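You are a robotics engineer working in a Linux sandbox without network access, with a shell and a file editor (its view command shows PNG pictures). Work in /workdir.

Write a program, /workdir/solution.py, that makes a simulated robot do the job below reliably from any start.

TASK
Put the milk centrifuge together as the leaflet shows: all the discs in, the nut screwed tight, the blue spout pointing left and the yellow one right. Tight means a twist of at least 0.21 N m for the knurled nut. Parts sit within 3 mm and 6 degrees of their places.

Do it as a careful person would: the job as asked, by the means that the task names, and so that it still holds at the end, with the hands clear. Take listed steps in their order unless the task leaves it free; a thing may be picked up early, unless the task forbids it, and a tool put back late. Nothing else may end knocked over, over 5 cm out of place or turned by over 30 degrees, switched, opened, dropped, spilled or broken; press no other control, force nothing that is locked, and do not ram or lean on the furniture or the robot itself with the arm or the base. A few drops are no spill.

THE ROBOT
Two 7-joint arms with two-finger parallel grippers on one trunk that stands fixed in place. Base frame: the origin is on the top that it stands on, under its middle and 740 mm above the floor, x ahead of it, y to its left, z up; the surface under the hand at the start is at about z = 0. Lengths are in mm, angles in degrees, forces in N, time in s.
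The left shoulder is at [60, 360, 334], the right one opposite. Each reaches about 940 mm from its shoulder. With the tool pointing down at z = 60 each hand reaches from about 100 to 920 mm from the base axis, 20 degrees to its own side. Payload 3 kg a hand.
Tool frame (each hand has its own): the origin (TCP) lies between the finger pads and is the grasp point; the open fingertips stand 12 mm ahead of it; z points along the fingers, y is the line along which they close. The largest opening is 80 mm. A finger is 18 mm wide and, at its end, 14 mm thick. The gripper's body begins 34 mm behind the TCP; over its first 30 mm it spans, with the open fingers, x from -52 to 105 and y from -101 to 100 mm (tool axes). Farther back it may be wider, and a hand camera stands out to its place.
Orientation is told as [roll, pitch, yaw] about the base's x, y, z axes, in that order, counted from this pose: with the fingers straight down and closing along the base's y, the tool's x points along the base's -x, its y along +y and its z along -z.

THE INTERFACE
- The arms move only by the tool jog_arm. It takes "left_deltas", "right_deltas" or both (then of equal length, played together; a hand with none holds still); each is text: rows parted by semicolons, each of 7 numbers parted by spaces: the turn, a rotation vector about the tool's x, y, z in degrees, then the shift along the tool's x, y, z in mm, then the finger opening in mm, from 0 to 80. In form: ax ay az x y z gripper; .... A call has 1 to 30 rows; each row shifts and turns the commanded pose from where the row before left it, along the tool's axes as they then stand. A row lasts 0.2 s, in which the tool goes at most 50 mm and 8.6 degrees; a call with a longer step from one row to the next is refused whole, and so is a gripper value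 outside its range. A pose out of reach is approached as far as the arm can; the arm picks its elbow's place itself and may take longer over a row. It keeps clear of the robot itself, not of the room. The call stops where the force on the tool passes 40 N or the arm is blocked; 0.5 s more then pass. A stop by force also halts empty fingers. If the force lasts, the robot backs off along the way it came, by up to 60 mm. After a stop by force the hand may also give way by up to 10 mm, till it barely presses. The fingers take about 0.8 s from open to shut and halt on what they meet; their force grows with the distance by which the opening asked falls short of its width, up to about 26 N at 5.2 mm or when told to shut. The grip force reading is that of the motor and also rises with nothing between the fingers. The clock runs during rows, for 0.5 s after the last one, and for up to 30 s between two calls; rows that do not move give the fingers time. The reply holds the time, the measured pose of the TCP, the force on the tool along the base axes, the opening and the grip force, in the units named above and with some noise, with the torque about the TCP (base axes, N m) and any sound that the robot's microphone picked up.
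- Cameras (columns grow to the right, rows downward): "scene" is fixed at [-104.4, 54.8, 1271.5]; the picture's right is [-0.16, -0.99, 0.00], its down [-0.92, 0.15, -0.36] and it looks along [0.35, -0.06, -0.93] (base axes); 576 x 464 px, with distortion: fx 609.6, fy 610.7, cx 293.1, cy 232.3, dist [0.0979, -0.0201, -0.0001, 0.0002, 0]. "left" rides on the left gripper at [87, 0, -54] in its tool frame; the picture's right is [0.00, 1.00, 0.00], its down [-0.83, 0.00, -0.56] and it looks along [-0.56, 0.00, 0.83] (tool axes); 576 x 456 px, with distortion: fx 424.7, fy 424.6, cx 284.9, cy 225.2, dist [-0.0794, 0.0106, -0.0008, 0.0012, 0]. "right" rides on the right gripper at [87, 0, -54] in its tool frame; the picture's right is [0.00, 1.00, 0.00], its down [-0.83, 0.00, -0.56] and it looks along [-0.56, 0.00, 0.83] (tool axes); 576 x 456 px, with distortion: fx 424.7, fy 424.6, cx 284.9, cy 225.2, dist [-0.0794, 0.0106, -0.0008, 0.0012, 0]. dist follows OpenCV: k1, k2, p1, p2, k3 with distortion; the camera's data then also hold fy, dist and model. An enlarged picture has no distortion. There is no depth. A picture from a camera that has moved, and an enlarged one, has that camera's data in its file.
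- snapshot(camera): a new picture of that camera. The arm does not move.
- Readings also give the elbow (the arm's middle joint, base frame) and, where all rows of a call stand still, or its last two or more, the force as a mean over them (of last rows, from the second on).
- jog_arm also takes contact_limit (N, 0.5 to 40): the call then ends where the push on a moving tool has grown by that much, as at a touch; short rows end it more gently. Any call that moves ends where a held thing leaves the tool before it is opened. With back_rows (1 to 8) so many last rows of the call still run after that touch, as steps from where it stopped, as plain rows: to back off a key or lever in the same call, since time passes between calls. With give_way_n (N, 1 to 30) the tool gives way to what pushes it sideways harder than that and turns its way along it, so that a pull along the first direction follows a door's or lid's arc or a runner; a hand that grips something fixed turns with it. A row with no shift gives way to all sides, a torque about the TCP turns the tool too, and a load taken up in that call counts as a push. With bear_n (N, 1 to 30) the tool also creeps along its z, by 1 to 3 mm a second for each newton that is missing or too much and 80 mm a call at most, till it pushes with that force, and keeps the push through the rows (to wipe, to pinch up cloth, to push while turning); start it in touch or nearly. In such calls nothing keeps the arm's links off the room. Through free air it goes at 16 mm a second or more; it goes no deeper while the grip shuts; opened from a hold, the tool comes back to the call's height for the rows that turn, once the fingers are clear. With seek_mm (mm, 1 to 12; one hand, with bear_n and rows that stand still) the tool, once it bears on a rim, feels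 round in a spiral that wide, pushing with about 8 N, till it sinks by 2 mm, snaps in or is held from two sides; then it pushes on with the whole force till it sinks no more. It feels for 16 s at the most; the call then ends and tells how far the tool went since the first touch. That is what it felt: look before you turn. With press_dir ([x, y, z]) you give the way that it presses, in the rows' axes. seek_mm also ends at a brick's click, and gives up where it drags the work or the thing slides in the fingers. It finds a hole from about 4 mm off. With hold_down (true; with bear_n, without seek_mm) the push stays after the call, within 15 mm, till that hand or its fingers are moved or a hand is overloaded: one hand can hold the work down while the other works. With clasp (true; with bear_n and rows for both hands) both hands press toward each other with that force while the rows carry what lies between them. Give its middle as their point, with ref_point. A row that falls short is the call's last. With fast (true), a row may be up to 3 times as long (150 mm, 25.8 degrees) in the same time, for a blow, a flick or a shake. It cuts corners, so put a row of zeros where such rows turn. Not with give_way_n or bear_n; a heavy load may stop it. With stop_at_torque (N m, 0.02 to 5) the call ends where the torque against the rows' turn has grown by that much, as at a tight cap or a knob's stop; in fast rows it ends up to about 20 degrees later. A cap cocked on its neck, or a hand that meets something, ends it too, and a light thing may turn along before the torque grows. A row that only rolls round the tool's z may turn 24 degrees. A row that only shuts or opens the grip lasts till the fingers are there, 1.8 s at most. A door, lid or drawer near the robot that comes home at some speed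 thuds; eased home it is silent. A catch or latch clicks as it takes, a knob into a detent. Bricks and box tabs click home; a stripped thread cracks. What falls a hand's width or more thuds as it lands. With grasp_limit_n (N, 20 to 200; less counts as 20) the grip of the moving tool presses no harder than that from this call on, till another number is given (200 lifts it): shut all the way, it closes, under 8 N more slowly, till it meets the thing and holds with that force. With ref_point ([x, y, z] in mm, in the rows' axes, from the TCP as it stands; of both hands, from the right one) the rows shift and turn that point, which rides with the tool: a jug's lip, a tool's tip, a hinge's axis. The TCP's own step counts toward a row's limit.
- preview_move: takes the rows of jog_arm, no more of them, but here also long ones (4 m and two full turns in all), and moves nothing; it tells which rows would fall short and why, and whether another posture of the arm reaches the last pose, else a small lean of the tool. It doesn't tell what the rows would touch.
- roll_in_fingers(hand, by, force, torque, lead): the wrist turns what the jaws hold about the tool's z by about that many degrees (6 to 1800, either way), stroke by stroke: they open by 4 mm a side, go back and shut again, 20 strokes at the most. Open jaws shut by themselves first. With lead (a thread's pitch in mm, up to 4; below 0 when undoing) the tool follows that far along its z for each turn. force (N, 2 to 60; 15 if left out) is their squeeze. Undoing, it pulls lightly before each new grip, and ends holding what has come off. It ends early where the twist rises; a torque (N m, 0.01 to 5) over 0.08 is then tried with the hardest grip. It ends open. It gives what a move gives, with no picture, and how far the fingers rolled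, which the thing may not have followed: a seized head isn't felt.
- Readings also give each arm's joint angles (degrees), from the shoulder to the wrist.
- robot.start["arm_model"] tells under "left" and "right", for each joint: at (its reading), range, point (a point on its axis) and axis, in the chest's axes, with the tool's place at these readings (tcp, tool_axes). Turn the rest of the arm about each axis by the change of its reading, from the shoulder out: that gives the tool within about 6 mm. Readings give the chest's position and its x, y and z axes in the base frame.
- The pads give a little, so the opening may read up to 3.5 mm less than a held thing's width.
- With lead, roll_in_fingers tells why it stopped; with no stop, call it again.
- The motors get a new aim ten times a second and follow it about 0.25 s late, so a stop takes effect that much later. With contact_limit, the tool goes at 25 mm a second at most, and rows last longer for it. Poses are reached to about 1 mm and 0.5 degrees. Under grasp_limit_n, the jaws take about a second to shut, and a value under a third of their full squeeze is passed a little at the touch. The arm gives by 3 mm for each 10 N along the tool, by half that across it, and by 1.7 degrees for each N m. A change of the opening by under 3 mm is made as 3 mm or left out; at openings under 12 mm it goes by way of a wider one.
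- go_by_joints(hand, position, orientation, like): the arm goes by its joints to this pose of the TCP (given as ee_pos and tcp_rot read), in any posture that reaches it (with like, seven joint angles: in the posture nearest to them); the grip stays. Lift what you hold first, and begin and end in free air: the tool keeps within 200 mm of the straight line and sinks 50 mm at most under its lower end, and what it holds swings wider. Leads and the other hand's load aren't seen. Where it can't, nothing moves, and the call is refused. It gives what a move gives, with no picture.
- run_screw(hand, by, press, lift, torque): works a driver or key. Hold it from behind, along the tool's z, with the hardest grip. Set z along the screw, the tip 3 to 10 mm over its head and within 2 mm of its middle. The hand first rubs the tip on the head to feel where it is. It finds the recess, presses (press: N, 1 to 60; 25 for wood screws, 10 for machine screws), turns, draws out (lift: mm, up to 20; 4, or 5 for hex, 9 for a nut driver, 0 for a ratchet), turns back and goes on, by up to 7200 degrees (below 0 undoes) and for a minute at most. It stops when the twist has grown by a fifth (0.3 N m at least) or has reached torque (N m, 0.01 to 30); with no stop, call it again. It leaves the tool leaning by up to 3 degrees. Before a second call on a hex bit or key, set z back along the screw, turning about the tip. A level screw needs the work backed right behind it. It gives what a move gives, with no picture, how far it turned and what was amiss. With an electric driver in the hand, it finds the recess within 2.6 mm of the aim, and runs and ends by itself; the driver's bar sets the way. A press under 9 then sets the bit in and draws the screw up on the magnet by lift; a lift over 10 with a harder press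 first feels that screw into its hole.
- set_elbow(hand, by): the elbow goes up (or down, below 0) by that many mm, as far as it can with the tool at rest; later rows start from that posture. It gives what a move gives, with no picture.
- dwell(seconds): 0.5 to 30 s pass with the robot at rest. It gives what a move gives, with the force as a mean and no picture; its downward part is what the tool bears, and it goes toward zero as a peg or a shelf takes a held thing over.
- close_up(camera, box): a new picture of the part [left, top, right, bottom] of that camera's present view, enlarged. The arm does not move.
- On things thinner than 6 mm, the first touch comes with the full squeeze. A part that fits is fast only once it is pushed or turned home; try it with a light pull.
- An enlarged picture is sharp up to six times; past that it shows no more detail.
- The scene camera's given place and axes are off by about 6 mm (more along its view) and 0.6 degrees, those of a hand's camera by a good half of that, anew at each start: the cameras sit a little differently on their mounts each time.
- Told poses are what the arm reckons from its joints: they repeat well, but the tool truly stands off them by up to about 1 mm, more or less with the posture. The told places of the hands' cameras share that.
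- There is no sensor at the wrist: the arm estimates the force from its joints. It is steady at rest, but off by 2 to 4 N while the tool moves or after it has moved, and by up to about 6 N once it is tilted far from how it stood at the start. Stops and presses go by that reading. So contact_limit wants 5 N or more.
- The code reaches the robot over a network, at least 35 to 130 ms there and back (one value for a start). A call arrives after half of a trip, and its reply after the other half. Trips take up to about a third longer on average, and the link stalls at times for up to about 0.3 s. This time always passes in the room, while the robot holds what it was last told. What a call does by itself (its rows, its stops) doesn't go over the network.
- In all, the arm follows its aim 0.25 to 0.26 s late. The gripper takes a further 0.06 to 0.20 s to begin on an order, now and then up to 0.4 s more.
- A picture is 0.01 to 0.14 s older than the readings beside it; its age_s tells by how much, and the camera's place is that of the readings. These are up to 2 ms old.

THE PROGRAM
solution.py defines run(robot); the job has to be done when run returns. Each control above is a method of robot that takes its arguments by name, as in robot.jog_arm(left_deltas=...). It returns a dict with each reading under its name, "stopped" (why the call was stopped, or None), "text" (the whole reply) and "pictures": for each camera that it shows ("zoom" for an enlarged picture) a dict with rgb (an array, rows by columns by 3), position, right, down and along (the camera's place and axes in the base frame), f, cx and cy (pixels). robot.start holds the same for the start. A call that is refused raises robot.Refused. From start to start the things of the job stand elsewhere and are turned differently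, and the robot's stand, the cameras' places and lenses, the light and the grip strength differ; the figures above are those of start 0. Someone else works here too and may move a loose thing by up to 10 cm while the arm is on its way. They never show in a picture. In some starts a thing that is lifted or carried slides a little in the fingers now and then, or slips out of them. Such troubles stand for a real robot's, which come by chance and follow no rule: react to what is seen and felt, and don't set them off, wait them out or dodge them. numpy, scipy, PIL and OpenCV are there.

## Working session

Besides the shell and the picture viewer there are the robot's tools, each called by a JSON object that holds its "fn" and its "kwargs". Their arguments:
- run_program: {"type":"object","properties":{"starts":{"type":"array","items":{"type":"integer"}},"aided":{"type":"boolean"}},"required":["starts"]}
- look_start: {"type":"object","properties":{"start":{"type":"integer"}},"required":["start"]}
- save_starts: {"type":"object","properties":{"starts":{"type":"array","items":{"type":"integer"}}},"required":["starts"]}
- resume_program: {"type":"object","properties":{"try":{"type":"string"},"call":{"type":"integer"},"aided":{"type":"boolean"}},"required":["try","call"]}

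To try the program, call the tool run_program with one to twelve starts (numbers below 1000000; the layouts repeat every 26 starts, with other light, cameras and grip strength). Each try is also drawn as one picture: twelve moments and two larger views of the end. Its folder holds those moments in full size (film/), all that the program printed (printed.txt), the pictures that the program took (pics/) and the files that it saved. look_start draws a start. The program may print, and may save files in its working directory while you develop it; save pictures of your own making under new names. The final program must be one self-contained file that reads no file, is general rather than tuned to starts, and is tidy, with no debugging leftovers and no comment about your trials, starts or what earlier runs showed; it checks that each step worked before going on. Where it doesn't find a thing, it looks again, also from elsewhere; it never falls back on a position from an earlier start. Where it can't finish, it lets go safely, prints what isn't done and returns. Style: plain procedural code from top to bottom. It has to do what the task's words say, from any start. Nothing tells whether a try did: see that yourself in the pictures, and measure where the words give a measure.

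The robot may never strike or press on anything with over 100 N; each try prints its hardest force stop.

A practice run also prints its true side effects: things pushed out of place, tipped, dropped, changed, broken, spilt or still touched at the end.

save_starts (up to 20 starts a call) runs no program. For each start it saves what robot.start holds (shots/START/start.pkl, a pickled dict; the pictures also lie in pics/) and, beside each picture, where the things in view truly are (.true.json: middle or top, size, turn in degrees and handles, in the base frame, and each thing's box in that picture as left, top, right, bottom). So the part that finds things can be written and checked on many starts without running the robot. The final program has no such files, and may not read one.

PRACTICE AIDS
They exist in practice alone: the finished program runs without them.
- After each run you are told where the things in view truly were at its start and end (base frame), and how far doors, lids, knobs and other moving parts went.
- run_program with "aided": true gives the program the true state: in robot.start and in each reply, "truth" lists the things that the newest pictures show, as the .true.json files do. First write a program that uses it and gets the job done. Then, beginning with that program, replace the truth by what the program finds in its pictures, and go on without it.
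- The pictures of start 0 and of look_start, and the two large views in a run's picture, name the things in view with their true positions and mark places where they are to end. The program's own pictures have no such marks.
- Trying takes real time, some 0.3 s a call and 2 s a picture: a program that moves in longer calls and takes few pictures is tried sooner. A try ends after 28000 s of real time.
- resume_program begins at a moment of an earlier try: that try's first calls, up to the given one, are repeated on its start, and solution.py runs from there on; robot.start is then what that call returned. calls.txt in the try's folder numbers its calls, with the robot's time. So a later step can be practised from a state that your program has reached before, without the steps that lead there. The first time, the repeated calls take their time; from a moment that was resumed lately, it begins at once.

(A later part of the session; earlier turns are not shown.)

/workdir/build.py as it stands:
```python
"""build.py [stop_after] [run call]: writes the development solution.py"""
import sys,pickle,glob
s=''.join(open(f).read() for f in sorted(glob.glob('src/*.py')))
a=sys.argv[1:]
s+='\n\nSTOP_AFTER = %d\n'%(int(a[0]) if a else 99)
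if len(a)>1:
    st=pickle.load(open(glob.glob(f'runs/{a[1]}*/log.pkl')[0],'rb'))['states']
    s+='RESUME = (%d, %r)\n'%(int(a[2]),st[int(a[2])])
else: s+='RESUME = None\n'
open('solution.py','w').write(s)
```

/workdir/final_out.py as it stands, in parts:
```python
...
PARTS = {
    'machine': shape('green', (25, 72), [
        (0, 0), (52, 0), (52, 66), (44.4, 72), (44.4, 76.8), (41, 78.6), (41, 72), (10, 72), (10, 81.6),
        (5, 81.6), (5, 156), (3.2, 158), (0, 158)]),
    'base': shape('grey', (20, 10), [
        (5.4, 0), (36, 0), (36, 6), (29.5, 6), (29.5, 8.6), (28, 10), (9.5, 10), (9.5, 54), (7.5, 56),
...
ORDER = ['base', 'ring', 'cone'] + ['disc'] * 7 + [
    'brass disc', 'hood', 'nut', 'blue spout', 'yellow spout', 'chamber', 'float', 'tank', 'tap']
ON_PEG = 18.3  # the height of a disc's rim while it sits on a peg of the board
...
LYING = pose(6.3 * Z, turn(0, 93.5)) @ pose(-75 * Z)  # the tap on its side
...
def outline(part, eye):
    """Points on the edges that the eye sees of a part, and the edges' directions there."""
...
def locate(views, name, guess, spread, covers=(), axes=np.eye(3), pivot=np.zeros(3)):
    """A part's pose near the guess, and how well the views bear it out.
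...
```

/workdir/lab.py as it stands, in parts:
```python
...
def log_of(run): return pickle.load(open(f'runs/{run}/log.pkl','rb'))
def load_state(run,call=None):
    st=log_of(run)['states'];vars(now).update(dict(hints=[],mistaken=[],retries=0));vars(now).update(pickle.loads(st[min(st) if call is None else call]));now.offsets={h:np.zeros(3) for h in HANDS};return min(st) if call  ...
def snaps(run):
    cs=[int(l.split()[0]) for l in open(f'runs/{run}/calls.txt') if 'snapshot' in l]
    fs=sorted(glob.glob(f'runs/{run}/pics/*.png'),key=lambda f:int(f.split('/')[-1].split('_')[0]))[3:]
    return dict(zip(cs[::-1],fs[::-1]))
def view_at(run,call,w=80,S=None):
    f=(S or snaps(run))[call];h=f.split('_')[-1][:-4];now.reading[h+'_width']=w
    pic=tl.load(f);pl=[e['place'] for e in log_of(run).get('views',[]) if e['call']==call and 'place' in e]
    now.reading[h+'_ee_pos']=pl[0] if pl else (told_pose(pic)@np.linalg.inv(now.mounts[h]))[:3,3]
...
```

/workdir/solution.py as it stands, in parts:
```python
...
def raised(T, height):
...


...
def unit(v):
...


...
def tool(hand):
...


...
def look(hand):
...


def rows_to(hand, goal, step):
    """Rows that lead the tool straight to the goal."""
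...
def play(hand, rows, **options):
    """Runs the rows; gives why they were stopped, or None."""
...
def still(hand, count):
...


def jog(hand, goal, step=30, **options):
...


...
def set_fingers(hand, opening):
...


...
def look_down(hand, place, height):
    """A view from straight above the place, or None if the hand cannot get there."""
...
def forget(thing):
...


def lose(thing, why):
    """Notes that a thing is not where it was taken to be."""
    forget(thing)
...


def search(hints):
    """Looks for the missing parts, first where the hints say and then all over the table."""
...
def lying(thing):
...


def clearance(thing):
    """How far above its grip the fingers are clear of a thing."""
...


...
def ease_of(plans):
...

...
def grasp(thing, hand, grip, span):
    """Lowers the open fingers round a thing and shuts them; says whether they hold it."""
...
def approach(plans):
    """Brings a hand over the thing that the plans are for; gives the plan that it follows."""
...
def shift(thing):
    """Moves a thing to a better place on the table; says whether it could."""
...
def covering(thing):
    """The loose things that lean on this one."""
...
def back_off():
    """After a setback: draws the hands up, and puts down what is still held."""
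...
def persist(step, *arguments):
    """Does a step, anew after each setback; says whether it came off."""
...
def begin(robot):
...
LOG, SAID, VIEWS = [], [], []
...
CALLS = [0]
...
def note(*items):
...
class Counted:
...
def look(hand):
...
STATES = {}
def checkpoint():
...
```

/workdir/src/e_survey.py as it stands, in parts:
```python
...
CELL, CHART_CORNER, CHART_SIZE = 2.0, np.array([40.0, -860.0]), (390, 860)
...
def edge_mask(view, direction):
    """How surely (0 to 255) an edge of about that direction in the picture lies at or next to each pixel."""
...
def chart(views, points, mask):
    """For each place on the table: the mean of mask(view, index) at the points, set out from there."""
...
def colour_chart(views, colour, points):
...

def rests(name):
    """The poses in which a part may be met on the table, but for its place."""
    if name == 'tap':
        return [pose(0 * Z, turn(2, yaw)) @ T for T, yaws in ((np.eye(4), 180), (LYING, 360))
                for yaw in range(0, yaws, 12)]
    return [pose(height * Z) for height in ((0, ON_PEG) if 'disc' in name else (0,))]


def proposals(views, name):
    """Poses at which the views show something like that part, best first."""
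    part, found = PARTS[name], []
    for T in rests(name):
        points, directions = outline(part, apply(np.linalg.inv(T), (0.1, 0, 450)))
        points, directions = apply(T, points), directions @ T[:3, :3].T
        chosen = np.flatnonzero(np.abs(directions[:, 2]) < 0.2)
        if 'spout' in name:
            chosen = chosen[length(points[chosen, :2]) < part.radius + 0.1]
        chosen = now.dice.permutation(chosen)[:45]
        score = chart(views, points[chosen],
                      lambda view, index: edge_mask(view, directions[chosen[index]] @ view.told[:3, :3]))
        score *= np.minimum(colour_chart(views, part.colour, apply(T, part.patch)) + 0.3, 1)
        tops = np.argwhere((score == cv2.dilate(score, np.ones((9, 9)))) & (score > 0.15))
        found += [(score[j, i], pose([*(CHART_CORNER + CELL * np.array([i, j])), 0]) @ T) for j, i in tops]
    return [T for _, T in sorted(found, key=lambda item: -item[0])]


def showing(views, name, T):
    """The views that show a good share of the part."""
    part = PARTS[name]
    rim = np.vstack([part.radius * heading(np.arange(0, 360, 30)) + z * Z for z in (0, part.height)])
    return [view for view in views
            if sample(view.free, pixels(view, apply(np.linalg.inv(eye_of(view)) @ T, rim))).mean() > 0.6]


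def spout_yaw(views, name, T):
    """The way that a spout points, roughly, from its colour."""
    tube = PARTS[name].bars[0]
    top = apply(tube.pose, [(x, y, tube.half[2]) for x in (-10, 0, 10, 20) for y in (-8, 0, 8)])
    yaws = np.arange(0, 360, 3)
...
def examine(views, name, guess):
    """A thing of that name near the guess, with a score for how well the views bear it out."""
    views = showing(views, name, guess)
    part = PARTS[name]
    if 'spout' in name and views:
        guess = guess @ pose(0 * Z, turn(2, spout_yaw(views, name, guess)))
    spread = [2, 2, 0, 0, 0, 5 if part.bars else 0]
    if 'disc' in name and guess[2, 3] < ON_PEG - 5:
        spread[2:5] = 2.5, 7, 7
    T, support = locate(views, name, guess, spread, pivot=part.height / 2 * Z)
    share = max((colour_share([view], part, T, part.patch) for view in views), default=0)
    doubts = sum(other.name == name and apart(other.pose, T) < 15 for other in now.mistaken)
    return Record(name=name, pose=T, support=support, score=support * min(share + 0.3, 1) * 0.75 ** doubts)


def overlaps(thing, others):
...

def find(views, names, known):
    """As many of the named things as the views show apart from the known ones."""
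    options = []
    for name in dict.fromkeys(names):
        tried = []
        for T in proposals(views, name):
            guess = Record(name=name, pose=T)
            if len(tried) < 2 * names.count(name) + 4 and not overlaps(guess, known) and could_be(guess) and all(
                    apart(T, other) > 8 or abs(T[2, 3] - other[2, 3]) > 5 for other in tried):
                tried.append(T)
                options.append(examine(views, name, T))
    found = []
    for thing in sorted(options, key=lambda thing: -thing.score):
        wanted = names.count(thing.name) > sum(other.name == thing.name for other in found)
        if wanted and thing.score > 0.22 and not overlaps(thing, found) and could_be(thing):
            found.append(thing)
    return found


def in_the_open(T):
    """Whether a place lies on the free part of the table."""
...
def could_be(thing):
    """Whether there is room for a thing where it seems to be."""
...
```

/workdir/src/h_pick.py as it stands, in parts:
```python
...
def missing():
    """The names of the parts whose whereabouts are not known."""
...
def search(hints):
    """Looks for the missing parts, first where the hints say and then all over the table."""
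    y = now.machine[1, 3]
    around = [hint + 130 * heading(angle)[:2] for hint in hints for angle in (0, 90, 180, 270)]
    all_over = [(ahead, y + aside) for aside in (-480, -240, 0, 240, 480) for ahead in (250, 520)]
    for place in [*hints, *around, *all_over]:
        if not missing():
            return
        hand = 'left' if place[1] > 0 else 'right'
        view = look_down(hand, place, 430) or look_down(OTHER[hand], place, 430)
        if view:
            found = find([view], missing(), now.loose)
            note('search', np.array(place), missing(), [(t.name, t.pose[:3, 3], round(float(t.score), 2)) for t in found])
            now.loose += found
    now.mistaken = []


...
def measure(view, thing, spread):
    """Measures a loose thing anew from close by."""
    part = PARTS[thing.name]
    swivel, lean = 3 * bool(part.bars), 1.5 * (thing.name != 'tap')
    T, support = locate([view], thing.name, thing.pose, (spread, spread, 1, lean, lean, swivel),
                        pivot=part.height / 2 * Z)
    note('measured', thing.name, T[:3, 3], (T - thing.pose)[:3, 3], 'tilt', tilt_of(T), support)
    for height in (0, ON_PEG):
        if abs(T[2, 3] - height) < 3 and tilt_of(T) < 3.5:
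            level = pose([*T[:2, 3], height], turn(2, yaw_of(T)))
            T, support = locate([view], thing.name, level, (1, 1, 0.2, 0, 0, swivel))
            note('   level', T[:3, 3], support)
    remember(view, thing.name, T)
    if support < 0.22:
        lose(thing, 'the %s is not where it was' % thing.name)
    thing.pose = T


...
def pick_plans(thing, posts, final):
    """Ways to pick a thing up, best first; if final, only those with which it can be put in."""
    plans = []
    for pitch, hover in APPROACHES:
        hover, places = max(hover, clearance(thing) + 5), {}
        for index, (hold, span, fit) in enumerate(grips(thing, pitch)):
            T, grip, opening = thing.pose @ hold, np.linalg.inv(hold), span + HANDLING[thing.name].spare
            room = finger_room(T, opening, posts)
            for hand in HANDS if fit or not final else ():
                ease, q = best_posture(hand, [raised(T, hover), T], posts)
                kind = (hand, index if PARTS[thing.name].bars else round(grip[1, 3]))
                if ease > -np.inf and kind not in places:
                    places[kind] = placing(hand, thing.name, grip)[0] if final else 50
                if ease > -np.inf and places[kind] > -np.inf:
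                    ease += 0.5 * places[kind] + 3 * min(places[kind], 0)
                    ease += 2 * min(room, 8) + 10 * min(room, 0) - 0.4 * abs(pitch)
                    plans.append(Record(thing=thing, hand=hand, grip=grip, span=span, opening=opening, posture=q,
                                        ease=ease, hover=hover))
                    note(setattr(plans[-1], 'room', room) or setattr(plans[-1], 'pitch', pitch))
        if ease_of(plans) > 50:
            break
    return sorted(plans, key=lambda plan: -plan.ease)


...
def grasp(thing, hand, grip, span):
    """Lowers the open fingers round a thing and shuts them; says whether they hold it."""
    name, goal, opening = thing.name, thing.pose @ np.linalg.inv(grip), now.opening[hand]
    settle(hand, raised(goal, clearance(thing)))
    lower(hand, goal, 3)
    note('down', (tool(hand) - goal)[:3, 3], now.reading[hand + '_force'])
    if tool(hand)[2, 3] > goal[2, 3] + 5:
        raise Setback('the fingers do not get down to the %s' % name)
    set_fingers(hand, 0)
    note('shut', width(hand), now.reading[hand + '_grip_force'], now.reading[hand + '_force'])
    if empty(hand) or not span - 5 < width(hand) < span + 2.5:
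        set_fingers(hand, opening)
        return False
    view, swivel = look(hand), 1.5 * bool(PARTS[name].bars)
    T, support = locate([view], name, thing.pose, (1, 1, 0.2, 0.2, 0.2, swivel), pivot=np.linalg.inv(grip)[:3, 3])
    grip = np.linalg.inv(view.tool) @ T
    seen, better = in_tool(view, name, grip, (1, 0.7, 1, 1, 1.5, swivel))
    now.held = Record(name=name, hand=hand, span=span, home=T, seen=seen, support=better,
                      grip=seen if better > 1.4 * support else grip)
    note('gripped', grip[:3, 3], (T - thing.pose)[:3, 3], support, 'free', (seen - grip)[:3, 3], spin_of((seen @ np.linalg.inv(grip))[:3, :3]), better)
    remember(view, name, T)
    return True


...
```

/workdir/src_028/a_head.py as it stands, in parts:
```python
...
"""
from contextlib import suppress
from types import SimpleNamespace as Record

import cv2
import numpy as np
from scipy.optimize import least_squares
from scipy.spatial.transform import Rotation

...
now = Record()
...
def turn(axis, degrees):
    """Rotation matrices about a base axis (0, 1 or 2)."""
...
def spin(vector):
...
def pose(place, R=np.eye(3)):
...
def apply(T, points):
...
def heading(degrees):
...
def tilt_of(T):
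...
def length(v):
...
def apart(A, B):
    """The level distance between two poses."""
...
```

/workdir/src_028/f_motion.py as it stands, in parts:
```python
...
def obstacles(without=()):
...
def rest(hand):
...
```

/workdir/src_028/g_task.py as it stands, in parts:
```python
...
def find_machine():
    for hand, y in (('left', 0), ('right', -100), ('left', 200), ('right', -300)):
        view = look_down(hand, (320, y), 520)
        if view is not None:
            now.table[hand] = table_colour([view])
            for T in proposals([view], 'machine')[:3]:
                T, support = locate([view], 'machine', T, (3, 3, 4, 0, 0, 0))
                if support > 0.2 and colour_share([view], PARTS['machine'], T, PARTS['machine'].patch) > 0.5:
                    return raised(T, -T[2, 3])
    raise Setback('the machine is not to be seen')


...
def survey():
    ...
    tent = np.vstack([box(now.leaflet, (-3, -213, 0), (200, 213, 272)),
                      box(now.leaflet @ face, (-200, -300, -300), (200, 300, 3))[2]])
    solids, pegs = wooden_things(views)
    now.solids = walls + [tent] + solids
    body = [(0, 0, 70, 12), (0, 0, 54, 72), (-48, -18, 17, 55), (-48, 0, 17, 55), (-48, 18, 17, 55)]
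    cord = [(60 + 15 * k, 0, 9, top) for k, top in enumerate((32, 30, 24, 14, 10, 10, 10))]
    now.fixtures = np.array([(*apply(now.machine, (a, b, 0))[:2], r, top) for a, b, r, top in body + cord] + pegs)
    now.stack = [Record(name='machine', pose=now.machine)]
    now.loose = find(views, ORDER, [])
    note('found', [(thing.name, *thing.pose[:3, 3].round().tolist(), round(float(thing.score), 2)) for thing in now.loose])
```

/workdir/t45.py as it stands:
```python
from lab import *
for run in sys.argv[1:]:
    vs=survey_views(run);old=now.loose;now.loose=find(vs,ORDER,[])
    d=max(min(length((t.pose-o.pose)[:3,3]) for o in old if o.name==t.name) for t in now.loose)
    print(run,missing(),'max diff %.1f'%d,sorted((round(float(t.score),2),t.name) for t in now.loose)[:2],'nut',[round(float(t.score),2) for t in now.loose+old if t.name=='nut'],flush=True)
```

View /workdir/v/s.png

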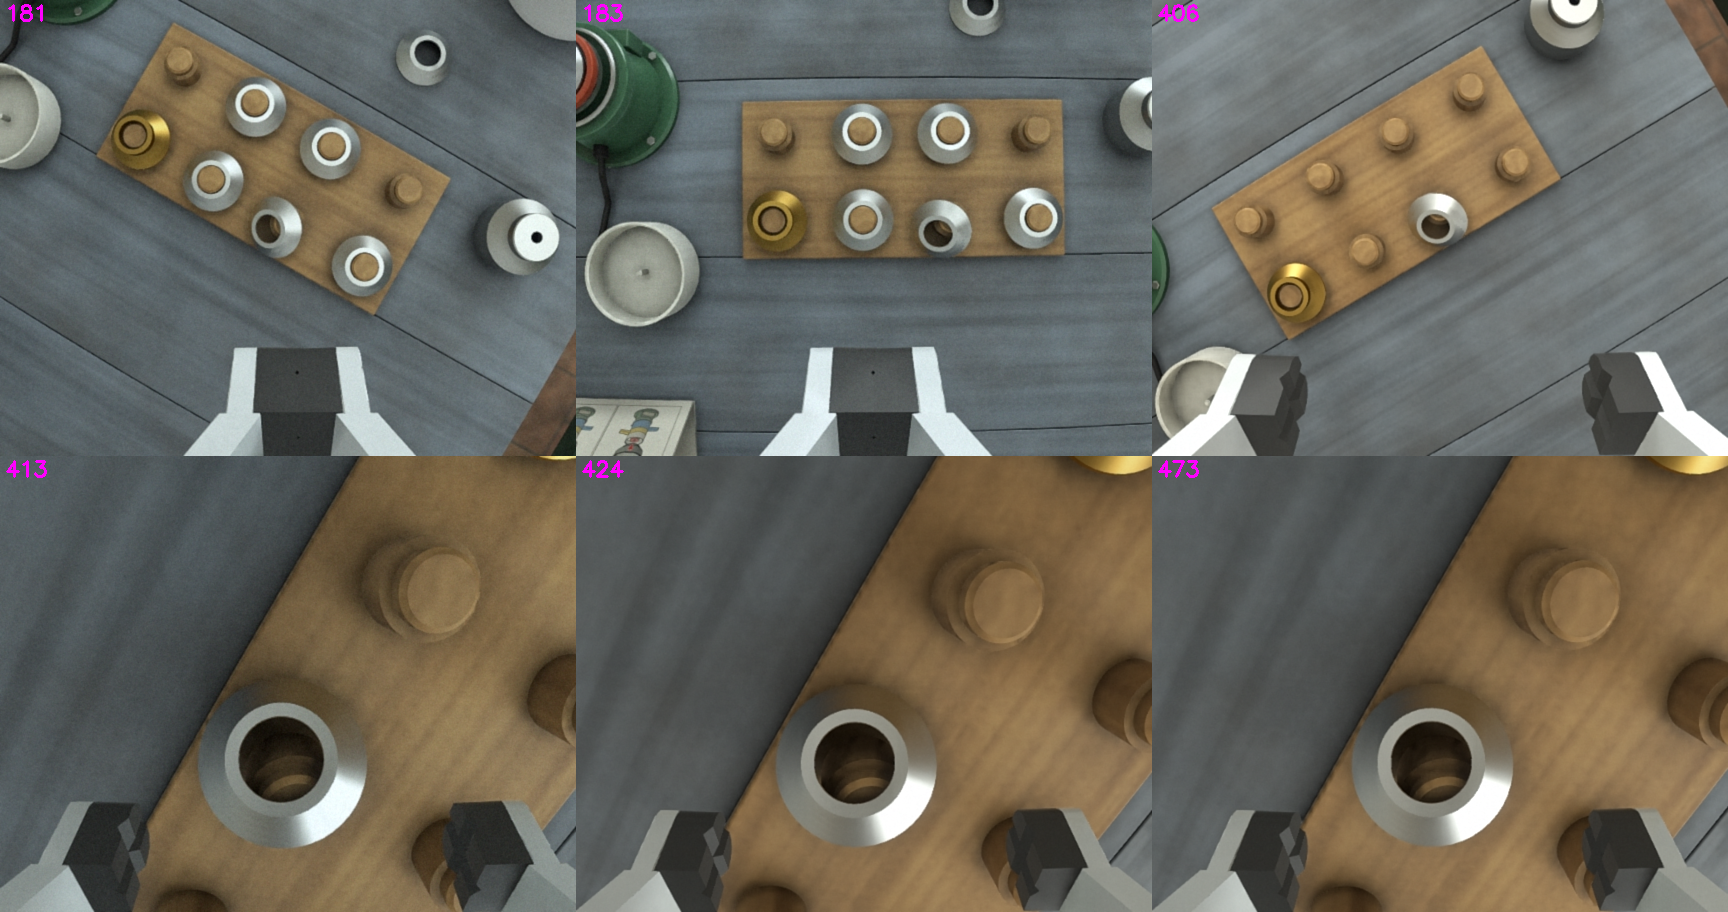

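```bash
cd /workdir; grep -c "left the tool" runs/*/notes.txt | grep -v ":0" ; for f in runs/0[1-3]*/notes.txt; do awk -v F=$(echo $f | cut -d/ -f2) '/=====/{n=$3" "$4} /STOPPED.*left the tool/{print F, n, $1, $3,$4,$5,$6,$7; c=6} c>0&&/search|heard/{print "      ", substr($0,1,150); c=($0~/array/)?0:c-1}' $f; done | cut -c1-170; echo; for f in runs/02[0-5]*/notes.txt runs/031*/notes.txt; do echo -n "$(echo $f | cut -d/ -f2 | sed 's/_start/\//'):$(grep -c 'left the tool' $f) "; done
```

```text
runs/019_start2/notes.txt:4
runs/024_start13/notes.txt:2
runs/031_start15/notes.txt:3
runs/031_start19/notes.txt:1
019_start2 yellow spout 596|776|585 jog_arm stopped in row 1
       600|785|593 search [ 337.  -361.3] ['yellow spout'] [('yellow spout', array([ 247.7, -374.1,    0. ]), 0.47)]
019_start2 chamber  651|847|669 jog_arm stopped in row 1
       653|850|673 search [ 449.3 -207. ] ['chamber'] [('chamber', array([ 462.8, -206.4,    0. ]), 0.4)]
024_start13 float  688|937|1399 go_by_joints stopped (right hand): the
       688|937|1399 SOUND heard: thud
       691|941|1403 search [384.4 -93.5] ['float'] [('float', array([357.1, -97.6,   0. ]), 0.41)]
031_start15 ring  89|154|253 jog_arm stopped in row 3
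       92|158|259 search [460.2 408.9] ['ring'] [('ring', array([460.9, 440.3,   0. ]), 0.6)]
031_start15 yellow spout 634|833|1512 jog_arm stopped in row 6
       639|844|1520 search [ 128.7 -601.9] ['yellow spout'] [('yellow spout', array([ 161. , -572.8,    0. ]), 0.5)]
031_start15 yellow spout 689|916|1613 jog_arm stopped in row 3
       692|922|1618 search [ 273.1 -653.4] ['yellow spout'] [('yellow spout', array([ 271.7, -634.6,    0. ]), 0.46)]
031_start19 disc  178|241|393 jog_arm stopped in row 3
       181|245|397 search [432.5 235.3] ['disc'] [('disc', array([445.7, 227.1,   3.5]), 0.38)]

020/0:0 020/4:0 021/1:0 022/10:0 022/11:0 022/12:0 023/12:0 023/9:0 024/13:2 024/3:0 024/7:0 025/0:0 025/14:0 025/15:0 025/16:0 025/17:0 025/18:0 025/19:0 025/2:0 025/4:0 025/5:0 025/6:0 025/8:0 031/0:0 031/15:3 031/19:1 031/6:0 
```

```bash
cd /workdir; python3 - <<'E'
p='src/e_survey.py';s=open(p).read()
a=s.index("def rests(name)");b=s.index("def showing(")
s=s[:a]+'''def rests(name):
    """The poses in which a part rests on the table or on its peg, but for its place and its turn."""
    return [np.eye(4)] + [LYING] * (name == 'tap') + [pose(ON_PEG * Z)] * ('disc' in name)


def landings(name):
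    """Further poses, in which it may lie on or against something after a fall."""
    if name == 'tap':
        return [pose(height * Z, turn(0, slope)) @ LYING for height, slope in ((0, 18), (23, -18), (22, 0))]
    return [pose(height * Z) for height in (12, 30)] + [
        pose((8 + PARTS[name].radius * tilt / 60) * Z, spin(tilt * heading(angle)))
        for tilt in (15, 30) for angle in range(0, 360, 45)]


def at_rest(name, T):
    return any(abs(T[2, 3] - rest[2, 3]) < 3 and length(T[2, :3] - rest[2, :3]) < 0.06 for rest in rests(name))


def proposals(views, name, poses):
    """Places for these poses at which the views show something like that part, best first."""
    part, found = PARTS[name], []
    if name == 'tap':
        poses = [pose(0 * Z, turn(2, yaw)) @ T for T in poses for yaw in range(0, 360 if tilt_of(T) else 180, 12)]
    for T in poses:
        points, directions = outline(part, apply(np.linalg.inv(T), (0.1, 0, 450)))
        chosen = np.abs(directions @ T[2, :3]) < 0.55
        if 'spout' in name:
            chosen &= length(points[:, :2]) < part.radius + 0.1
        chosen = now.dice.permutation(np.flatnonzero(chosen))[:45]
        points, directions = apply(T, points[chosen]), directions[chosen] @ T[:3, :3].T
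        score = chart(views, points, lambda view, index: edge_mask(view, directions[index] @ view.told[:3, :3]))
        score *= np.minimum(colour_chart(views, part.colour, apply(T, part.patch)) + 0.3, 1)
        tops = np.argwhere((score == cv2.dilate(score, np.ones((9, 9)))) & (score > 0.15))
        found += [(score[j, i], pose([*(CHART_CORNER + CELL * np.array([i, j])), 0]) @ T) for j, i in tops]
    return [T for _, T in sorted(found, key=lambda item: -item[0])]


'''+s[b:]
s=s.replace("""    if 'disc' in name and guess[2, 3] < ON_PEG - 5:
        spread[2:5] = 2.5, 7, 7
""","""    if not at_rest(name, guess):
        spread[:5] = 3, 3, 6, 7, 7
    elif 'disc' in name and guess[2, 3] < ON_PEG - 5:
        spread[2:5] = 2.5, 7, 7
""")
s=s.replace("""    return Record(name=name, pose=T, support=support, score=support * min(share + 0.3, 1) * 0.75 ** doubts)
""","""    score = (support * min(share + 0.3, 1) - 0.08 * (not at_rest(name, guess))) * 0.75 ** doubts
    return Record(name=name, pose=T, support=support, score=score)
""")
s=s.replace('''def find(views, names, known):
    """As many of the named things as the views show apart from the known ones."""
    options = []
    for name in dict.fromkeys(names):
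        tried = []
        for T in proposals(views, name):
            guess = Record(name=name, pose=T)
            if len(tried) < 2 * names.count(name) + 4 and not overlaps(guess, known) and could_be(guess) and all(
                    apart(T, other) > 8 or abs(T[2, 3] - other[2, 3]) > 5 for other in tried):
                tried.append(T)
                options.append(examine(views, name, T))
''','''def find(views, names, known, stances):
    """As many of the named things as the views show apart from the known ones."""
    options = []
    for name, stance in product(dict.fromkeys(names), stances):
        tried = []
        for T in proposals(views, name, stance(name)):
            guess = Record(name=name, pose=T)
            if len(tried) < 2 * names.count(name) + 4 and not overlaps(guess, known) and could_be(guess) and all(
                    apart(T, other) > 8 or abs(T[2, 3] - other[2, 3]) > 5 for other in tried):
                tried.append(T)
                options.append(examine(views, name, T))
''')
s=s.replace("""            return False
    return in_the_open(thing.pose)""","""            return False
    elif tilt_of(thing.pose) > 44:
        return False
    return in_the_open(thing.pose) and thing.pose[2, 3] > -5""")
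open(p,'w').write(s)
p='src/a_head.py';s=open(p).read()
s=s.replace("from contextlib import suppress\n","from contextlib import suppress\nfrom itertools import product\n").replace("from scipy.optimize import least_squares\n","")
open(p,'w').write(s)
p='src/f_motion.py';s=open(p).read()
s=s.replace("proposals([view], 'machine')[:3]","proposals([view], 'machine', rests('machine'))[:3]").replace("find(views, ORDER, [])","find(views, ORDER, [], [rests])")
open(p,'w').write(s)
p='src/g_task.py';s=open(p).read()
s=s.replace("find([view], missing(), now.loose)","find([view], missing(), now.loose, [rests, landings])")
s=s.replace("""    swivel, lean = 3 * bool(part.bars), 1.5 * (thing.name != 'tap')
    T, support = locate([view], thing.name, thing.pose, (spread, spread, 1, lean, lean, swivel),
                        pivot=part.height / 2 * Z)
""","""    swivel, rise, lean = 3 * bool(part.bars), 1, 1.5 * (thing.name != 'tap')
    if not at_rest(thing.name, thing.pose):
        rise, lean = 1.3 * spread, 1.5 * spread
    T, support = locate([view], thing.name, thing.pose, (spread, spread, rise, lean, lean, swivel),
                        pivot=part.height / 2 * Z)
""")
s=s.replace("[(t.name, t.pose[:3, 3], round(float(t.score), 2)) for t in found]","[(t.name, t.pose[:3, 3], round(tilt_of(t.pose)), round(float(t.score), 2)) for t in found]")
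open(p,'w').write(s)
p='src/h_pick.py';s=open(p).read()
s=s.replace("""                    ease += 2 * min(room, 8) + 10 * min(room, 0) - 0.4 * abs(pitch)
""","""                    ease += 2 * min(room, 8) + 10 * min(room, 0) - 0.4 * abs(pitch) - 200 * max(abs(T[2, 1]) - 0.15, 0)
""")
open(p,'w').write(s)
E
grep -n least_squares src/*.py; sed -i "s/find(vs,ORDER,\[\])/find(vs,ORDER,[],[rests])/" t45.py t15.py t39.py
cat > t46.py <<'E'
from lab import *
import lab
run='031_start19';L=log_of(run);W={e['call']:e['width'] for e in L['views']}
def at(c):
    load_state(run,max(k for k in L['states'] if k<=c));return view_at(run,c,W[c])
for c in (181,402,416,429,465):
    v=at(c);now.loose=[t for t in now.loose if t.name!='disc' or apart(t.pose,pose((440,230,0)))>20];now.mistaken=[];t0=time.time()
    f=find([v],['disc'],now.loose,[rests,landings]);print(c,[(apply(t.pose,7*Z),round(tilt_of(t.pose)),round(float(t.score),2)) for t in f],'%.1fs'%(time.time()-t0))
    if c==465:
        v=at(473);th=f[0]
        lab.note=print
        measure(v,th,3);measure(v,th,1);print(apply(th.pose,7*Z))
        for p in pick_plans(th,obstacles(),True)[:4]: print(p.hand,p.pitch,p.ease,p.room,(th.pose@np.linalg.inv(p.grip))[2,:3])
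E
python3 t46.py 2>&1 | grep -v None
```

```text
181 [(array([446.1, 225.3,  26. ]), 29, 0.44)] 1.4s
402 [(array([446.4, 224.8,  26.5]), 29, 0.44)] 1.1s
416 [(array([446.3, 224.7,  26.3]), 29, 0.43)] 1.1s
429 [(array([446.4, 224.8,  25.1]), 29, 0.44)] 1.1s
465 [(array([446.5, 225.1,  25.7]), 29, 0.43)] 1.1s
measured disc [442.2 226.7  20.9] [-2.1 -0.9  1.3] tilt 30.02787556980848 0.6451826
measured disc [442.2 226.6  21. ] [ 0.  -0.   0.1] tilt 30.090126250087607 0.6485235
[444.6 224.1  27.1]
left 0 95.60305346648224 6.189229539175468 [ 0.5  0.  -0.9]
left 0 93.80305346648224 6.189229539175464 [-0.5 -0.  -0.9]
right 0 87.78593575916402 6.189229539175464 [-0.5 -0.  -0.9]
left 0 87.61077477221548 2.2680901920420915 [ 0.5 -0.1 -0.9]
```

```bash
cd /workdir; cat > t47.py <<'E'
"""false finds: every name is sought in views where all things are known"""
from lab import *
import lab
for run in sys.argv[1:]:
    L=log_of(run);S=snaps(run)
    cs=[e for e in L['views'] if e['call']>min(L['states'])]
    n=0
    for e in cs[::3]:
        load_state(run,max(k for k in L['states'] if k<e['call']));v=view_at(run,e['call'],e['width'],S)
        if abs(v.told[2,3]-430)>5: continue
        n+=1
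        if n>4: break
        now.mistaken=[];out=[]
        for name in dict.fromkeys(ORDER):
            for t in find([v],[name],now.loose,[rests,landings]): out.append((name,t.pose[:3,3].round().astype(int).tolist(),round(tilt_of(t.pose)),round(float(t.score),2)))
        print(run,e['call'],out,flush=True)
E
(OMP_NUM_THREADS=1 python3 t47.py 025_start0 025_start15 031_start19 025_start18 > /tmp/a.txt 2>&1 & OMP_NUM_THREADS=1 python3 t47.py 025_start2 025_start4 025_start5 024_start7 > /tmp/b.txt 2>&1; wait); cat /tmp/a.txt /tmp/b.txt | cut -c1-260
```

```text
025_start0 41 [('tap', [482, -16, 0], 0, 0.24)]
025_start0 138 []
025_start0 232 [('tap', [284, 16, 0], 0, 0.22)]
025_start0 330 []
025_start15 47 []
025_start15 146 []
025_start15 240 []
025_start15 343 []
031_start19 41 []
031_start19 133 []
031_start19 181 [('disc', [444, 228, 19], 28, 0.46)]
031_start19 215 []
025_start18 40 [('tap', [270, -134, 0], 0, 0.24)]
025_start18 70 [('disc', [460, 81, -1], 2, 0.47)]
025_start18 164 []
025_start18 259 []
025_start2 41 [('tap', [484, 66, 0], 0, 0.22)]
025_start2 82 [('base', [404, 578, 0], 0, 0.27), ('ring', [404, 578, 0], 0, 0.64), ('disc', [404, 578, 21], 10, 0.31)]
025_start2 213 []
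025_start2 306 []
025_start4 41 [('tap', [507, -100, 0], 0, 0.23)]
025_start4 140 []
025_start4 223 []
025_start4 326 [('tap', [459, -64, 0], 0, 0.24)]
025_start5 40 [('disc', [466, 514, 2], 14, 0.22), ('tap', [649, 394, 11], 94, 0.25)]
025_start5 129 []
025_start5 237 []
025_start5 421 []
024_start7 41 [('tap', [475, 128, 0], 0, 0.26)]
024_start7 165 []
024_start7 265 []
024_start7 410 []
```

```bash
cd /workdir; cat > x5.py <<'E'
TRUE={'base':'bowl base','ring':'rubber ring','cone':'feed cone','disc':'cone disc','brass disc':'brass top disc','hood':'bowl hood','nut':'knurled nut','blue spout':'skim milk spout','yellow spout':'cream spout','chamber':'float chamber','float':'red float','tank':'milk bowl','tap':'tap plug'}
def true_of(name,near):
    ts=[t['middle'] for t in now.reading.get('truth',[]) if t['name']==TRUE[name]]
    return min(ts,key=lambda m:length(np.array(m[:2])-near)) if ts else None
def drop(thing,rng):
    plans=pick_plans(thing,obstacles([thing]),True) or pick_plans(thing,obstacles([thing]),False)
    if ease_of(plans)<20: return None
    plan=approach(plans);hand=plan.hand
    set_fingers(hand,plan.opening);measure(look(hand),thing,3)
    jog(hand,raised(thing.pose@np.linalg.inv(plan.grip),clearance(thing)));measure(look(hand),thing,1)
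    if not grasp(thing,hand,plan.grip,plan.span): lose(thing,'missed')
    forget(thing);h=rng.uniform(25,110);start=tool(hand)
    jog(hand,raised(start,22),4)
    side=unit((now.machine-start)[:3,3]*(1,1,0))*max(h-55,0)*1.2+rng.normal(size=3)*(3,3,0)
    rows=rows_to(hand,pose(start[:3,3]+h*Z+side,start[:3,:3]),15)
    rows=rows+[list(rows[-1])]*2
    for k in (-1,-2,-3): rows[k]=rows[k][:6]+[plan.span+rng.uniform(3,6)]
    now.opening[hand]=rows[-1][6];play(hand,rows);play(hand,still(hand,3))
    now.held=None;now.hints=[tool(hand)[:2,3]];jog(hand,raised(tool(hand),50),8)
    return h
def run(robot):
    begin(Counted(robot));persist(survey);checkpoint()
    rng=np.random.default_rng(int(abs(robot.start['right_ee_pos'][0]*10+robot.start['left_ee_pos'][1]*1000)))
    names=list(rng.permutation(ORDER))+list(rng.permutation(['tap','tap','nut','cone','ring','hood','base','float']))
    out=[]
    for name in map(str,names):
        try:
            now.retries=0;things=[t for t in now.loose if t.name==name and not covering(t)]
            if not things: continue
            thing=max(things,key=lambda t:t.pose[2,3]*(tilt_of(t.pose)<3)+rng.random());checkpoint();note('=====',name)
            h=drop(thing,rng)
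            if h is None: continue
            hint=now.hints[0];view=look_down('left' if hint[1]>0 else 'right',hint,430) or look_down('right' if hint[1]>0 else 'left',hint,430)
            true=true_of(name,hint);f=find([view],missing(),now.loose,[rests,landings]);now.loose+=f;f=[t for t in f if t.name==name]
            line='%s h%d c%d true %s '%(name,h,CALLS[0],true)
            if not f: line+='NOT FOUND';ORDER.remove(name)
            else:
                t=f[0];line+='found %s t%d %.2f'%(apply(t.pose,PARTS[name].height/2*Z).round(),tilt_of(t.pose),t.score)
                if not at_rest(name,t.pose) or lying(t):
                    try: line+=' shift %s'%shift(t)
                    except Setback as e: line+=' SETBACK %s'%e;back_off();search(now.hints)
                elif true and length(apply(t.pose,PARTS[name].height/2*Z)-true)>8 and 'spout' not in name: line+=' OFF'
            note('DROP',line)
        except (Setback,now.robot.Refused) as e:
            note('SETBACK',name,e)
            try: back_off();search(now.hints)
            except Exception as e: note('SETBACK2',e)
        except Exception: note(traceback.format_exc())
    pickle.dump(dict(log=LOG, states=STATES, views=VIEWS), open('log.pkl', 'wb'))
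E
python3 build.py; cat x5.py >> solution.py; python3 -c "import ast;ast.parse(open('solution.py').read())"
```

```text
(no output)
```

{"fn": "run_program", "kwargs": {"starts": [27,35,36,37], "aided": true}}

```text
start 27: the program crashed; ended at 6 s after 5 calls; force stops 0; side effects: none; picture: runs/032_start27/film.png
truly, at the start (base frame, mm): bowl base middle [601.0, 213.0, 28.0], turned 103.0 degrees; rubber ring middle [530.0, 384.0, 4.0], turned -89.0 degrees; feed cone middle [399.0, 393.0, 24.0], turned -60.0 degrees; cone disc middle [290.0, 416.0, 7.0], turned 139.0 degrees; cone disc middle [313.0, 188.0, 25.0], turned -89.0 degrees; cone disc middle [315.0, 106.0, 25.0], turned -89.0 degrees; cone disc middle [316.0, 24.0, 25.0], turned -89.0 degrees; cone disc middle [393.0, 272.0, 25.0], turned -89.0 degrees; cone disc middle [395.0, 190.0, 25.0], turned -89.0 degrees; cone disc middle [397.0, 108.0, 25.0], turned -89.0 degrees; brass top disc middle [398.0, 26.0, 29.0], turned -89.0 degrees; bowl hood middle [506.0, 248.0, 26.0], turned -90.0 degrees; skim milk spout middle [343.0, -226.0, 26.0], turned -15.0 degrees; cream spout middle [129.0, -498.0, 19.0], turned 179.0 degrees; float chamber middle [514.0, 67.0, 21.0], turned -173.0 degrees; red float middle [295.0, -380.0, 8.0], turned -88.0 degrees
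truly, at the end (base frame, mm): bowl base middle [601.0, 213.0, 28.0], turned 103.0 degrees; feed cone middle [399.0, 393.0, 24.0], turned -60.0 degrees; cone disc middle [290.0, 416.0, 7.0], turned 139.0 degrees; cone disc middle [313.0, 188.0, 25.0], turned -89.0 degrees; cone disc middle [315.0, 106.0, 25.0], turned -89.0 degrees; cone disc middle [316.0, 24.0, 25.0], turned -89.0 degrees; cone disc middle [393.0, 272.0, 25.0], turned -89.0 degrees; cone disc middle [395.0, 190.0, 25.0], turned -89.0 degrees; cone disc middle [397.0, 108.0, 25.0], turned -89.0 degrees; brass top disc middle [398.0, 26.0, 29.0], turned -89.0 degrees; bowl hood middle [506.0, 248.0, 26.0], turned -90.0 degrees; skim milk spout middle [343.0, -226.0, 26.0], turned -15.0 degrees; cream spout middle [129.0, -498.0, 19.0], turned 179.0 degrees; float chamber middle [514.0, 67.0, 21.0], turned -173.0 degrees; red float middle [295.0, -380.0, 8.0], turned -88.0 degrees; milk bowl middle [492.0, -437.0, 36.0], turned 92.0 degrees
Traceback (most recent call last):
  File "solution.py", line 1981, in run
    begin(Counted(robot));persist(survey);checkpoint()
                          ~~~~~~~^^^^^^^^
  File "solution.py", line 1799, in persist
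    step(*arguments)
    ~~~~^^^^^^^^^^^^
  File "solution.py", line 1069, in survey
    now.machine = find_machine()
                  ~~~~~~~~~~~~^^
  File "solution.py", line 984, in find_machine
    for T in proposals([view], 'machine')[:3]:
             ~~~~~~~~~^^^^^^^^^^^^^^^^^^^
TypeError: proposals() missing 1 required positional argument: 'poses'

start 35: the program crashed; ended at 6 s after 5 calls; force stops 0; side effects: none; picture: runs/032_start35/film.png
truly, at the start (base frame, mm): bowl base middle [549.0, 5.0, 28.0], turned -43.0 degrees; feed cone middle [546.0, 230.0, 24.0], turned 149.0 degrees; cone disc middle [220.0, 369.0, 7.0], turned 121.0 degrees; cone disc middle [299.0, 281.0, 25.0], turned -90.0 degrees; cone disc middle [299.0, 199.0, 25.0], turned -90.0 degrees; cone disc middle [254.0, 97.0, 12.0], turned 21.0 degrees; cone disc middle [381.0, 281.0, 25.0], turned -90.0 degrees; cone disc middle [381.0, 199.0, 25.0], turned -90.0 degrees; brass top disc middle [398.0, 36.0, 11.0], turned -30.0 degrees; bowl hood middle [556.0, 349.0, 26.0], turned 34.0 degrees; skim milk spout middle [268.0, -288.0, 26.0], turned 2.0 degrees; cream spout middle [277.0, -461.0, 19.0], turned 32.0 degrees; float chamber middle [197.0, -34.0, 21.0], turned -22.0 degrees; milk bowl middle [574.0, -391.0, 36.0], turned -172.0 degrees; tap plug middle [572.0, 91.0, 41.0], turned 2.0 degrees; knurled nut middle [425.0, -465.0, 7.0], turned -7.0 degrees
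truly, at the end (base frame, mm): bowl base middle [549.0, 5.0, 28.0], turned -43.0 degrees; rubber ring middle [356.0, 464.0, 4.0], turned 99.0 degrees; feed cone middle [546.0, 230.0, 24.0], turned 149.0 degrees; cone disc middle [220.0, 369.0, 7.0], turned 121.0 degrees; cone disc middle [299.0, 281.0, 25.0], turned -90.0 degrees; cone disc middle [299.0, 199.0, 25.0], turned -90.0 degrees; cone disc middle [254.0, 97.0, 12.0], turned 21.0 degrees; cone disc middle [381.0, 363.0, 25.0], turned -90.0 degrees; cone disc middle [381.0, 281.0, 25.0], turned -90.0 degrees; cone disc middle [381.0, 199.0, 25.0], turned -90.0 degrees; brass top disc middle [398.0, 36.0, 11.0], turned -30.0 degrees; bowl hood middle [556.0, 349.0, 26.0], turned 34.0 degrees; skim milk spout middle [268.0, -288.0, 26.0], turned 2.0 degrees; cream spout middle [277.0, -461.0, 19.0], turned 32.0 degrees; float chamber middle [197.0, -34.0, 21.0], turned -22.0 degrees; red float middle [485.0, -578.0, 8.0], turned 128.0 degrees
Traceback (most recent call last):
  File "solution.py", line 1981, in run
    begin(Counted(robot));persist(survey);checkpoint()
                          ~~~~~~~^^^^^^^^
  File "solution.py", line 1799, in persist
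    step(*arguments)
    ~~~~^^^^^^^^^^^^
  File "solution.py", line 1069, in survey
    now.machine = find_machine()
                  ~~~~~~~~~~~~^^
  File "solution.py", line 984, in find_machine
    for T in proposals([view], 'machine')[:3]:
             ~~~~~~~~~^^^^^^^^^^^^^^^^^^^
TypeError: proposals() missing 1 required positional argument: 'poses'

start 36: the program crashed; ended at 7 s after 5 calls; force stops 0; side effects: none; picture: runs/032_start36/film.png
truly, at the start (base frame, mm): bowl base middle [549.0, -37.0, 28.0], turned 104.0 degrees; feed cone middle [618.0, 160.0, 24.0], turned 76.0 degrees; cone disc middle [324.0, 218.0, 25.0], turned -86.0 degrees; cone disc middle [211.0, 81.0, 7.0], turned -75.0 degrees; cone disc middle [337.0, 55.0, 25.0], turned -86.0 degrees; cone disc middle [293.0, -37.0, 12.0], turned -98.0 degrees; cone disc middle [406.0, 225.0, 25.0], turned -86.0 degrees; cone disc middle [413.0, 143.0, 25.0], turned -86.0 degrees; cone disc middle [419.0, 61.0, 25.0], turned -86.0 degrees; brass top disc middle [408.0, -146.0, 11.0], turned 132.0 degrees; bowl hood middle [599.0, 64.0, 26.0], turned 95.0 degrees; skim milk spout middle [283.0, -387.0, 26.0], turned 114.0 degrees; float chamber middle [443.0, -292.0, 21.0], turned 159.0 degrees; red float middle [272.0, -592.0, 8.0], turned -118.0 degrees; milk bowl middle [468.0, -561.0, 36.0], turned -93.0 degrees; tap plug middle [551.0, -243.0, 41.0], turned 155.0 degrees
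truly, at the end (base frame, mm): bowl base middle [549.0, -37.0, 28.0], turned 104.0 degrees; rubber ring middle [253.0, 348.0, 4.0], turned -62.0 degrees; feed cone middle [618.0, 160.0, 24.0], turned 76.0 degrees; cone disc middle [324.0, 218.0, 25.0], turned -86.0 degrees; cone disc middle [211.0, 81.0, 7.0], turned -75.0 degrees; cone disc middle [337.0, 55.0, 25.0], turned -86.0 degrees; cone disc middle [293.0, -37.0, 12.0], turned -98.0 degrees; cone disc middle [406.0, 225.0, 25.0], turned -86.0 degrees; cone disc middle [413.0, 143.0, 25.0], turned -86.0 degrees; cone disc middle [419.0, 61.0, 25.0], turned -86.0 degrees; brass top disc middle [408.0, -146.0, 11.0], turned 132.0 degrees; bowl hood middle [599.0, 64.0, 26.0], turned 95.0 degrees; skim milk spout middle [283.0, -387.0, 26.0], turned 114.0 degrees; float chamber middle [443.0, -292.0, 21.0], turned 159.0 degrees; milk bowl middle [468.0, -561.0, 36.0], turned -93.0 degrees; tap plug middle [551.0, -243.0, 41.0], turned 155.0 degrees
Traceback (most recent call last):
  File "solution.py", line 1981, in run
    begin(Counted(robot));persist(survey);checkpoint()
                          ~~~~~~~^^^^^^^^
  File "solution.py", line 1799, in persist
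    step(*arguments)
    ~~~~^^^^^^^^^^^^
  File "solution.py", line 1069, in survey
    now.machine = find_machine()
                  ~~~~~~~~~~~~^^
  File "solution.py", line 984, in find_machine
    for T in proposals([view], 'machine')[:3]:
             ~~~~~~~~~^^^^^^^^^^^^^^^^^^^
TypeError: proposals() missing 1 required positional argument: 'poses'

start 37: the program crashed; ended at 8 s after 5 calls; force stops 0; side effects: none; picture: runs/032_start37/film.png
truly, at the start (base frame, mm): bowl base middle [424.0, 50.0, 28.0], turned 77.0 degrees; rubber ring middle [519.0, 527.0, 4.0], turned 16.0 degrees; feed cone middle [553.0, 128.0, 24.0], turned 66.0 degrees; cone disc middle [268.0, 399.0, 25.0], turned -87.0 degrees; cone disc middle [272.0, 317.0, 25.0], turned -87.0 degrees; cone disc middle [299.0, 194.0, 14.0], turned -166.0 degrees; cone disc middle [346.0, 485.0, 25.0], turned -87.0 degrees; cone disc middle [350.0, 403.0, 25.0], turned -87.0 degrees; cone disc middle [354.0, 321.0, 25.0], turned -87.0 degrees; brass top disc middle [448.0, 167.0, 11.0], turned -88.0 degrees; bowl hood middle [533.0, 397.0, 26.0], turned 58.0 degrees; skim milk spout middle [248.0, -54.0, 26.0], turned -45.0 degrees; cream spout middle [231.0, -258.0, 19.0], turned -76.0 degrees; float chamber middle [408.0, -108.0, 21.0], turned -88.0 degrees; red float middle [610.0, -249.0, 8.0], turned -79.0 degrees; milk bowl middle [569.0, -398.0, 36.0], turned 66.0 degrees
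truly, at the end (base frame, mm): bowl base middle [424.0, 50.0, 28.0], turned 77.0 degrees; feed cone middle [553.0, 128.0, 24.0], turned 66.0 degrees; cone disc middle [264.0, 481.0, 25.0], turned -87.0 degrees; cone disc middle [268.0, 399.0, 25.0], turned -87.0 degrees; cone disc middle [272.0, 317.0, 25.0], turned -87.0 degrees; cone disc middle [299.0, 194.0, 14.0], turned -166.0 degrees; cone disc middle [350.0, 403.0, 25.0], turned -87.0 degrees; cone disc middle [354.0, 321.0, 25.0], turned -87.0 degrees; brass top disc middle [448.0, 167.0, 11.0], turned -88.0 degrees; skim milk spout middle [248.0, -54.0, 26.0], turned -45.0 degrees; cream spout middle [231.0, -258.0, 19.0], turned -76.0 degrees; float chamber middle [408.0, -108.0, 21.0], turned -88.0 degrees; red float middle [610.0, -249.0, 8.0], turned -79.0 degrees; milk bowl middle [569.0, -398.0, 36.0], turned 66.0 degrees; tap plug middle [528.0, -221.0, 41.0], turned 38.0 degrees; knurled nut middle [250.0, -417.0, 7.0], turned -43.0 degrees
Traceback (most recent call last):
  File "solution.py", line 1981, in run
    begin(Counted(robot));persist(survey);checkpoint()
                          ~~~~~~~^^^^^^^^
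  File "solution.py", line 1799, in persist
    step(*arguments)
    ~~~~^^^^^^^^^^^^
  File "solution.py", line 1069, in survey
    now.machine = find_machine()
                  ~~~~~~~~~~~~^^
  File "solution.py", line 984, in find_machine
    for T in proposals([view], 'machine')[:3]:
             ~~~~~~~~~^^^^^^^^^^^^^^^^^^^
TypeError: proposals() missing 1 required positional argument: 'poses'
```

```bash
cd /workdir; cat > ed.py <<'E'
import glob
def sub(old,new):
    fs=[f for f in sorted(glob.glob('src/*.py')) if old in open(f).read()]
    assert len(fs)==1 and open(fs[0]).read().count(old)==1,(fs,old)
    s=open(fs[0]).read();open(fs[0],'w').write(s.replace(old,new))
def between(a,b,new):
    fs=[f for f in sorted(glob.glob('src/*.py')) if a in open(f).read() and 'z_dev' not in f]
    assert len(fs)==1,(fs,a)
    s=open(fs[0]).read();i=s.index(a);j=s.index(b,i) if b else len(s);open(fs[0],'w').write(s[:i]+new+s[j:])
E
python3 - <<'E'
from ed import *
sub("proposals([view], 'machine')[:3]","proposals([view], 'machine', rests('machine'))[:3]")
sub("find(views, ORDER, [])","find(views, ORDER, [], [rests])")
sub("find([view], missing(), now.loose)","find([view], missing(), now.loose, [rests, landings])")
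sub("""    swivel, lean = 3 * bool(part.bars), 1.5 * (thing.name != 'tap')
    T, support = locate([view], thing.name, thing.pose, (spread, spread, 1, lean, lean, swivel),
                        pivot=part.height / 2 * Z)
""","""    swivel, rise, lean = 3 * bool(part.bars), 1, 1.5 * (thing.name != 'tap')
    if not at_rest(thing.name, thing.pose):
        rise, lean = 1.3 * spread, 1.5 * spread
    T, support = locate([view], thing.name, thing.pose, (spread, spread, rise, lean, lean, swivel),
                        pivot=part.height / 2 * Z)
""")
sub("[(t.name, t.pose[:3, 3], round(float(t.score), 2)) for t in found]","[(t.name, t.pose[:3, 3], round(tilt_of(t.pose)), round(float(t.score), 2)) for t in found]")
E
grep -c "200 \* max(abs(T\[2, 1\])" src/h_pick.py; diff -r src_028 src | grep '^[<>]' | grep -E "empty\(|PADS|'disc' for|found_in_place|miss=|check_nut|support=better|landings|at_rest" | cut -c1-130; python3 t46.py 2>&1 | grep -v None | tail -8; python3 build.py; cat x5.py >> solution.py
```

```text
1
> PADS = 7 * Z  # where the pads bear on a part, in the tool's frame
> def landings(name):
> def at_rest(name, T):
>     if not at_rest(name, guess):
>     score = (support * min(share + 0.3, 1) - 0.08 * (not at_rest(name, guess))) * 0.75 ** doubts
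>             found = find([view], missing(), now.loose, [rests, landings])
>     if not at_rest(thing.name, thing.pose):
>     height = HANDLING[name].seat + 3.5 * sum(thing.name == name == 'disc' for thing in now.stack)
> def empty(hand):
>     T, support = locate([view], name, view.tool @ guess, spread, covers, axes, apply(np.linalg.inv(guess), PADS))
>         tips = [pose(PADS, turn(1, tip)) @ pose(-PADS) for tip in (-24, -16, -8, 8, 16, 24)]
>     if empty(held.hand) or max(support, better) < min(0.17, 0.5 * held.support - 0.03):
>     if empty(hand) or not span - 5 < width(hand) < span + 2.5:
>     now.held = Record(name=name, hand=hand, span=span, home=T, seen=seen, support=better,
>     if empty(held.hand):
>         check_nut_level()
> def check_nut_level():
> def insert(seat, miss=0 * Z):
>             check_nut_level()
<     if name != 'nut' and found_in_place(name):
>     if not threaded and not found_in_place(name):
>         if empty(hand):
465 [(array([446.5, 225.1,  25.7]), 29, 0.43)] 1.0s
measured disc [442.2 226.6  21. ] [-2.  -0.9  1.4] tilt 30.089969311558285 0.647751
measured disc [442.2 226.6  21. ] [ 0. -0.  0.] tilt 30.092431729451654 0.64843065
[444.6 224.1  27.1]
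left 0 95.6244365855696 6.19996356080776 [ 0.5  0.  -0.9]
left 0 93.82443658556959 6.199963560807753 [-0.5 -0.  -0.9]
right 0 87.80767572180117 6.199963560807753 [-0.5 -0.  -0.9]
left 0 87.61084226276554 2.268166399405736 [ 0.5 -0.1 -0.9]
```

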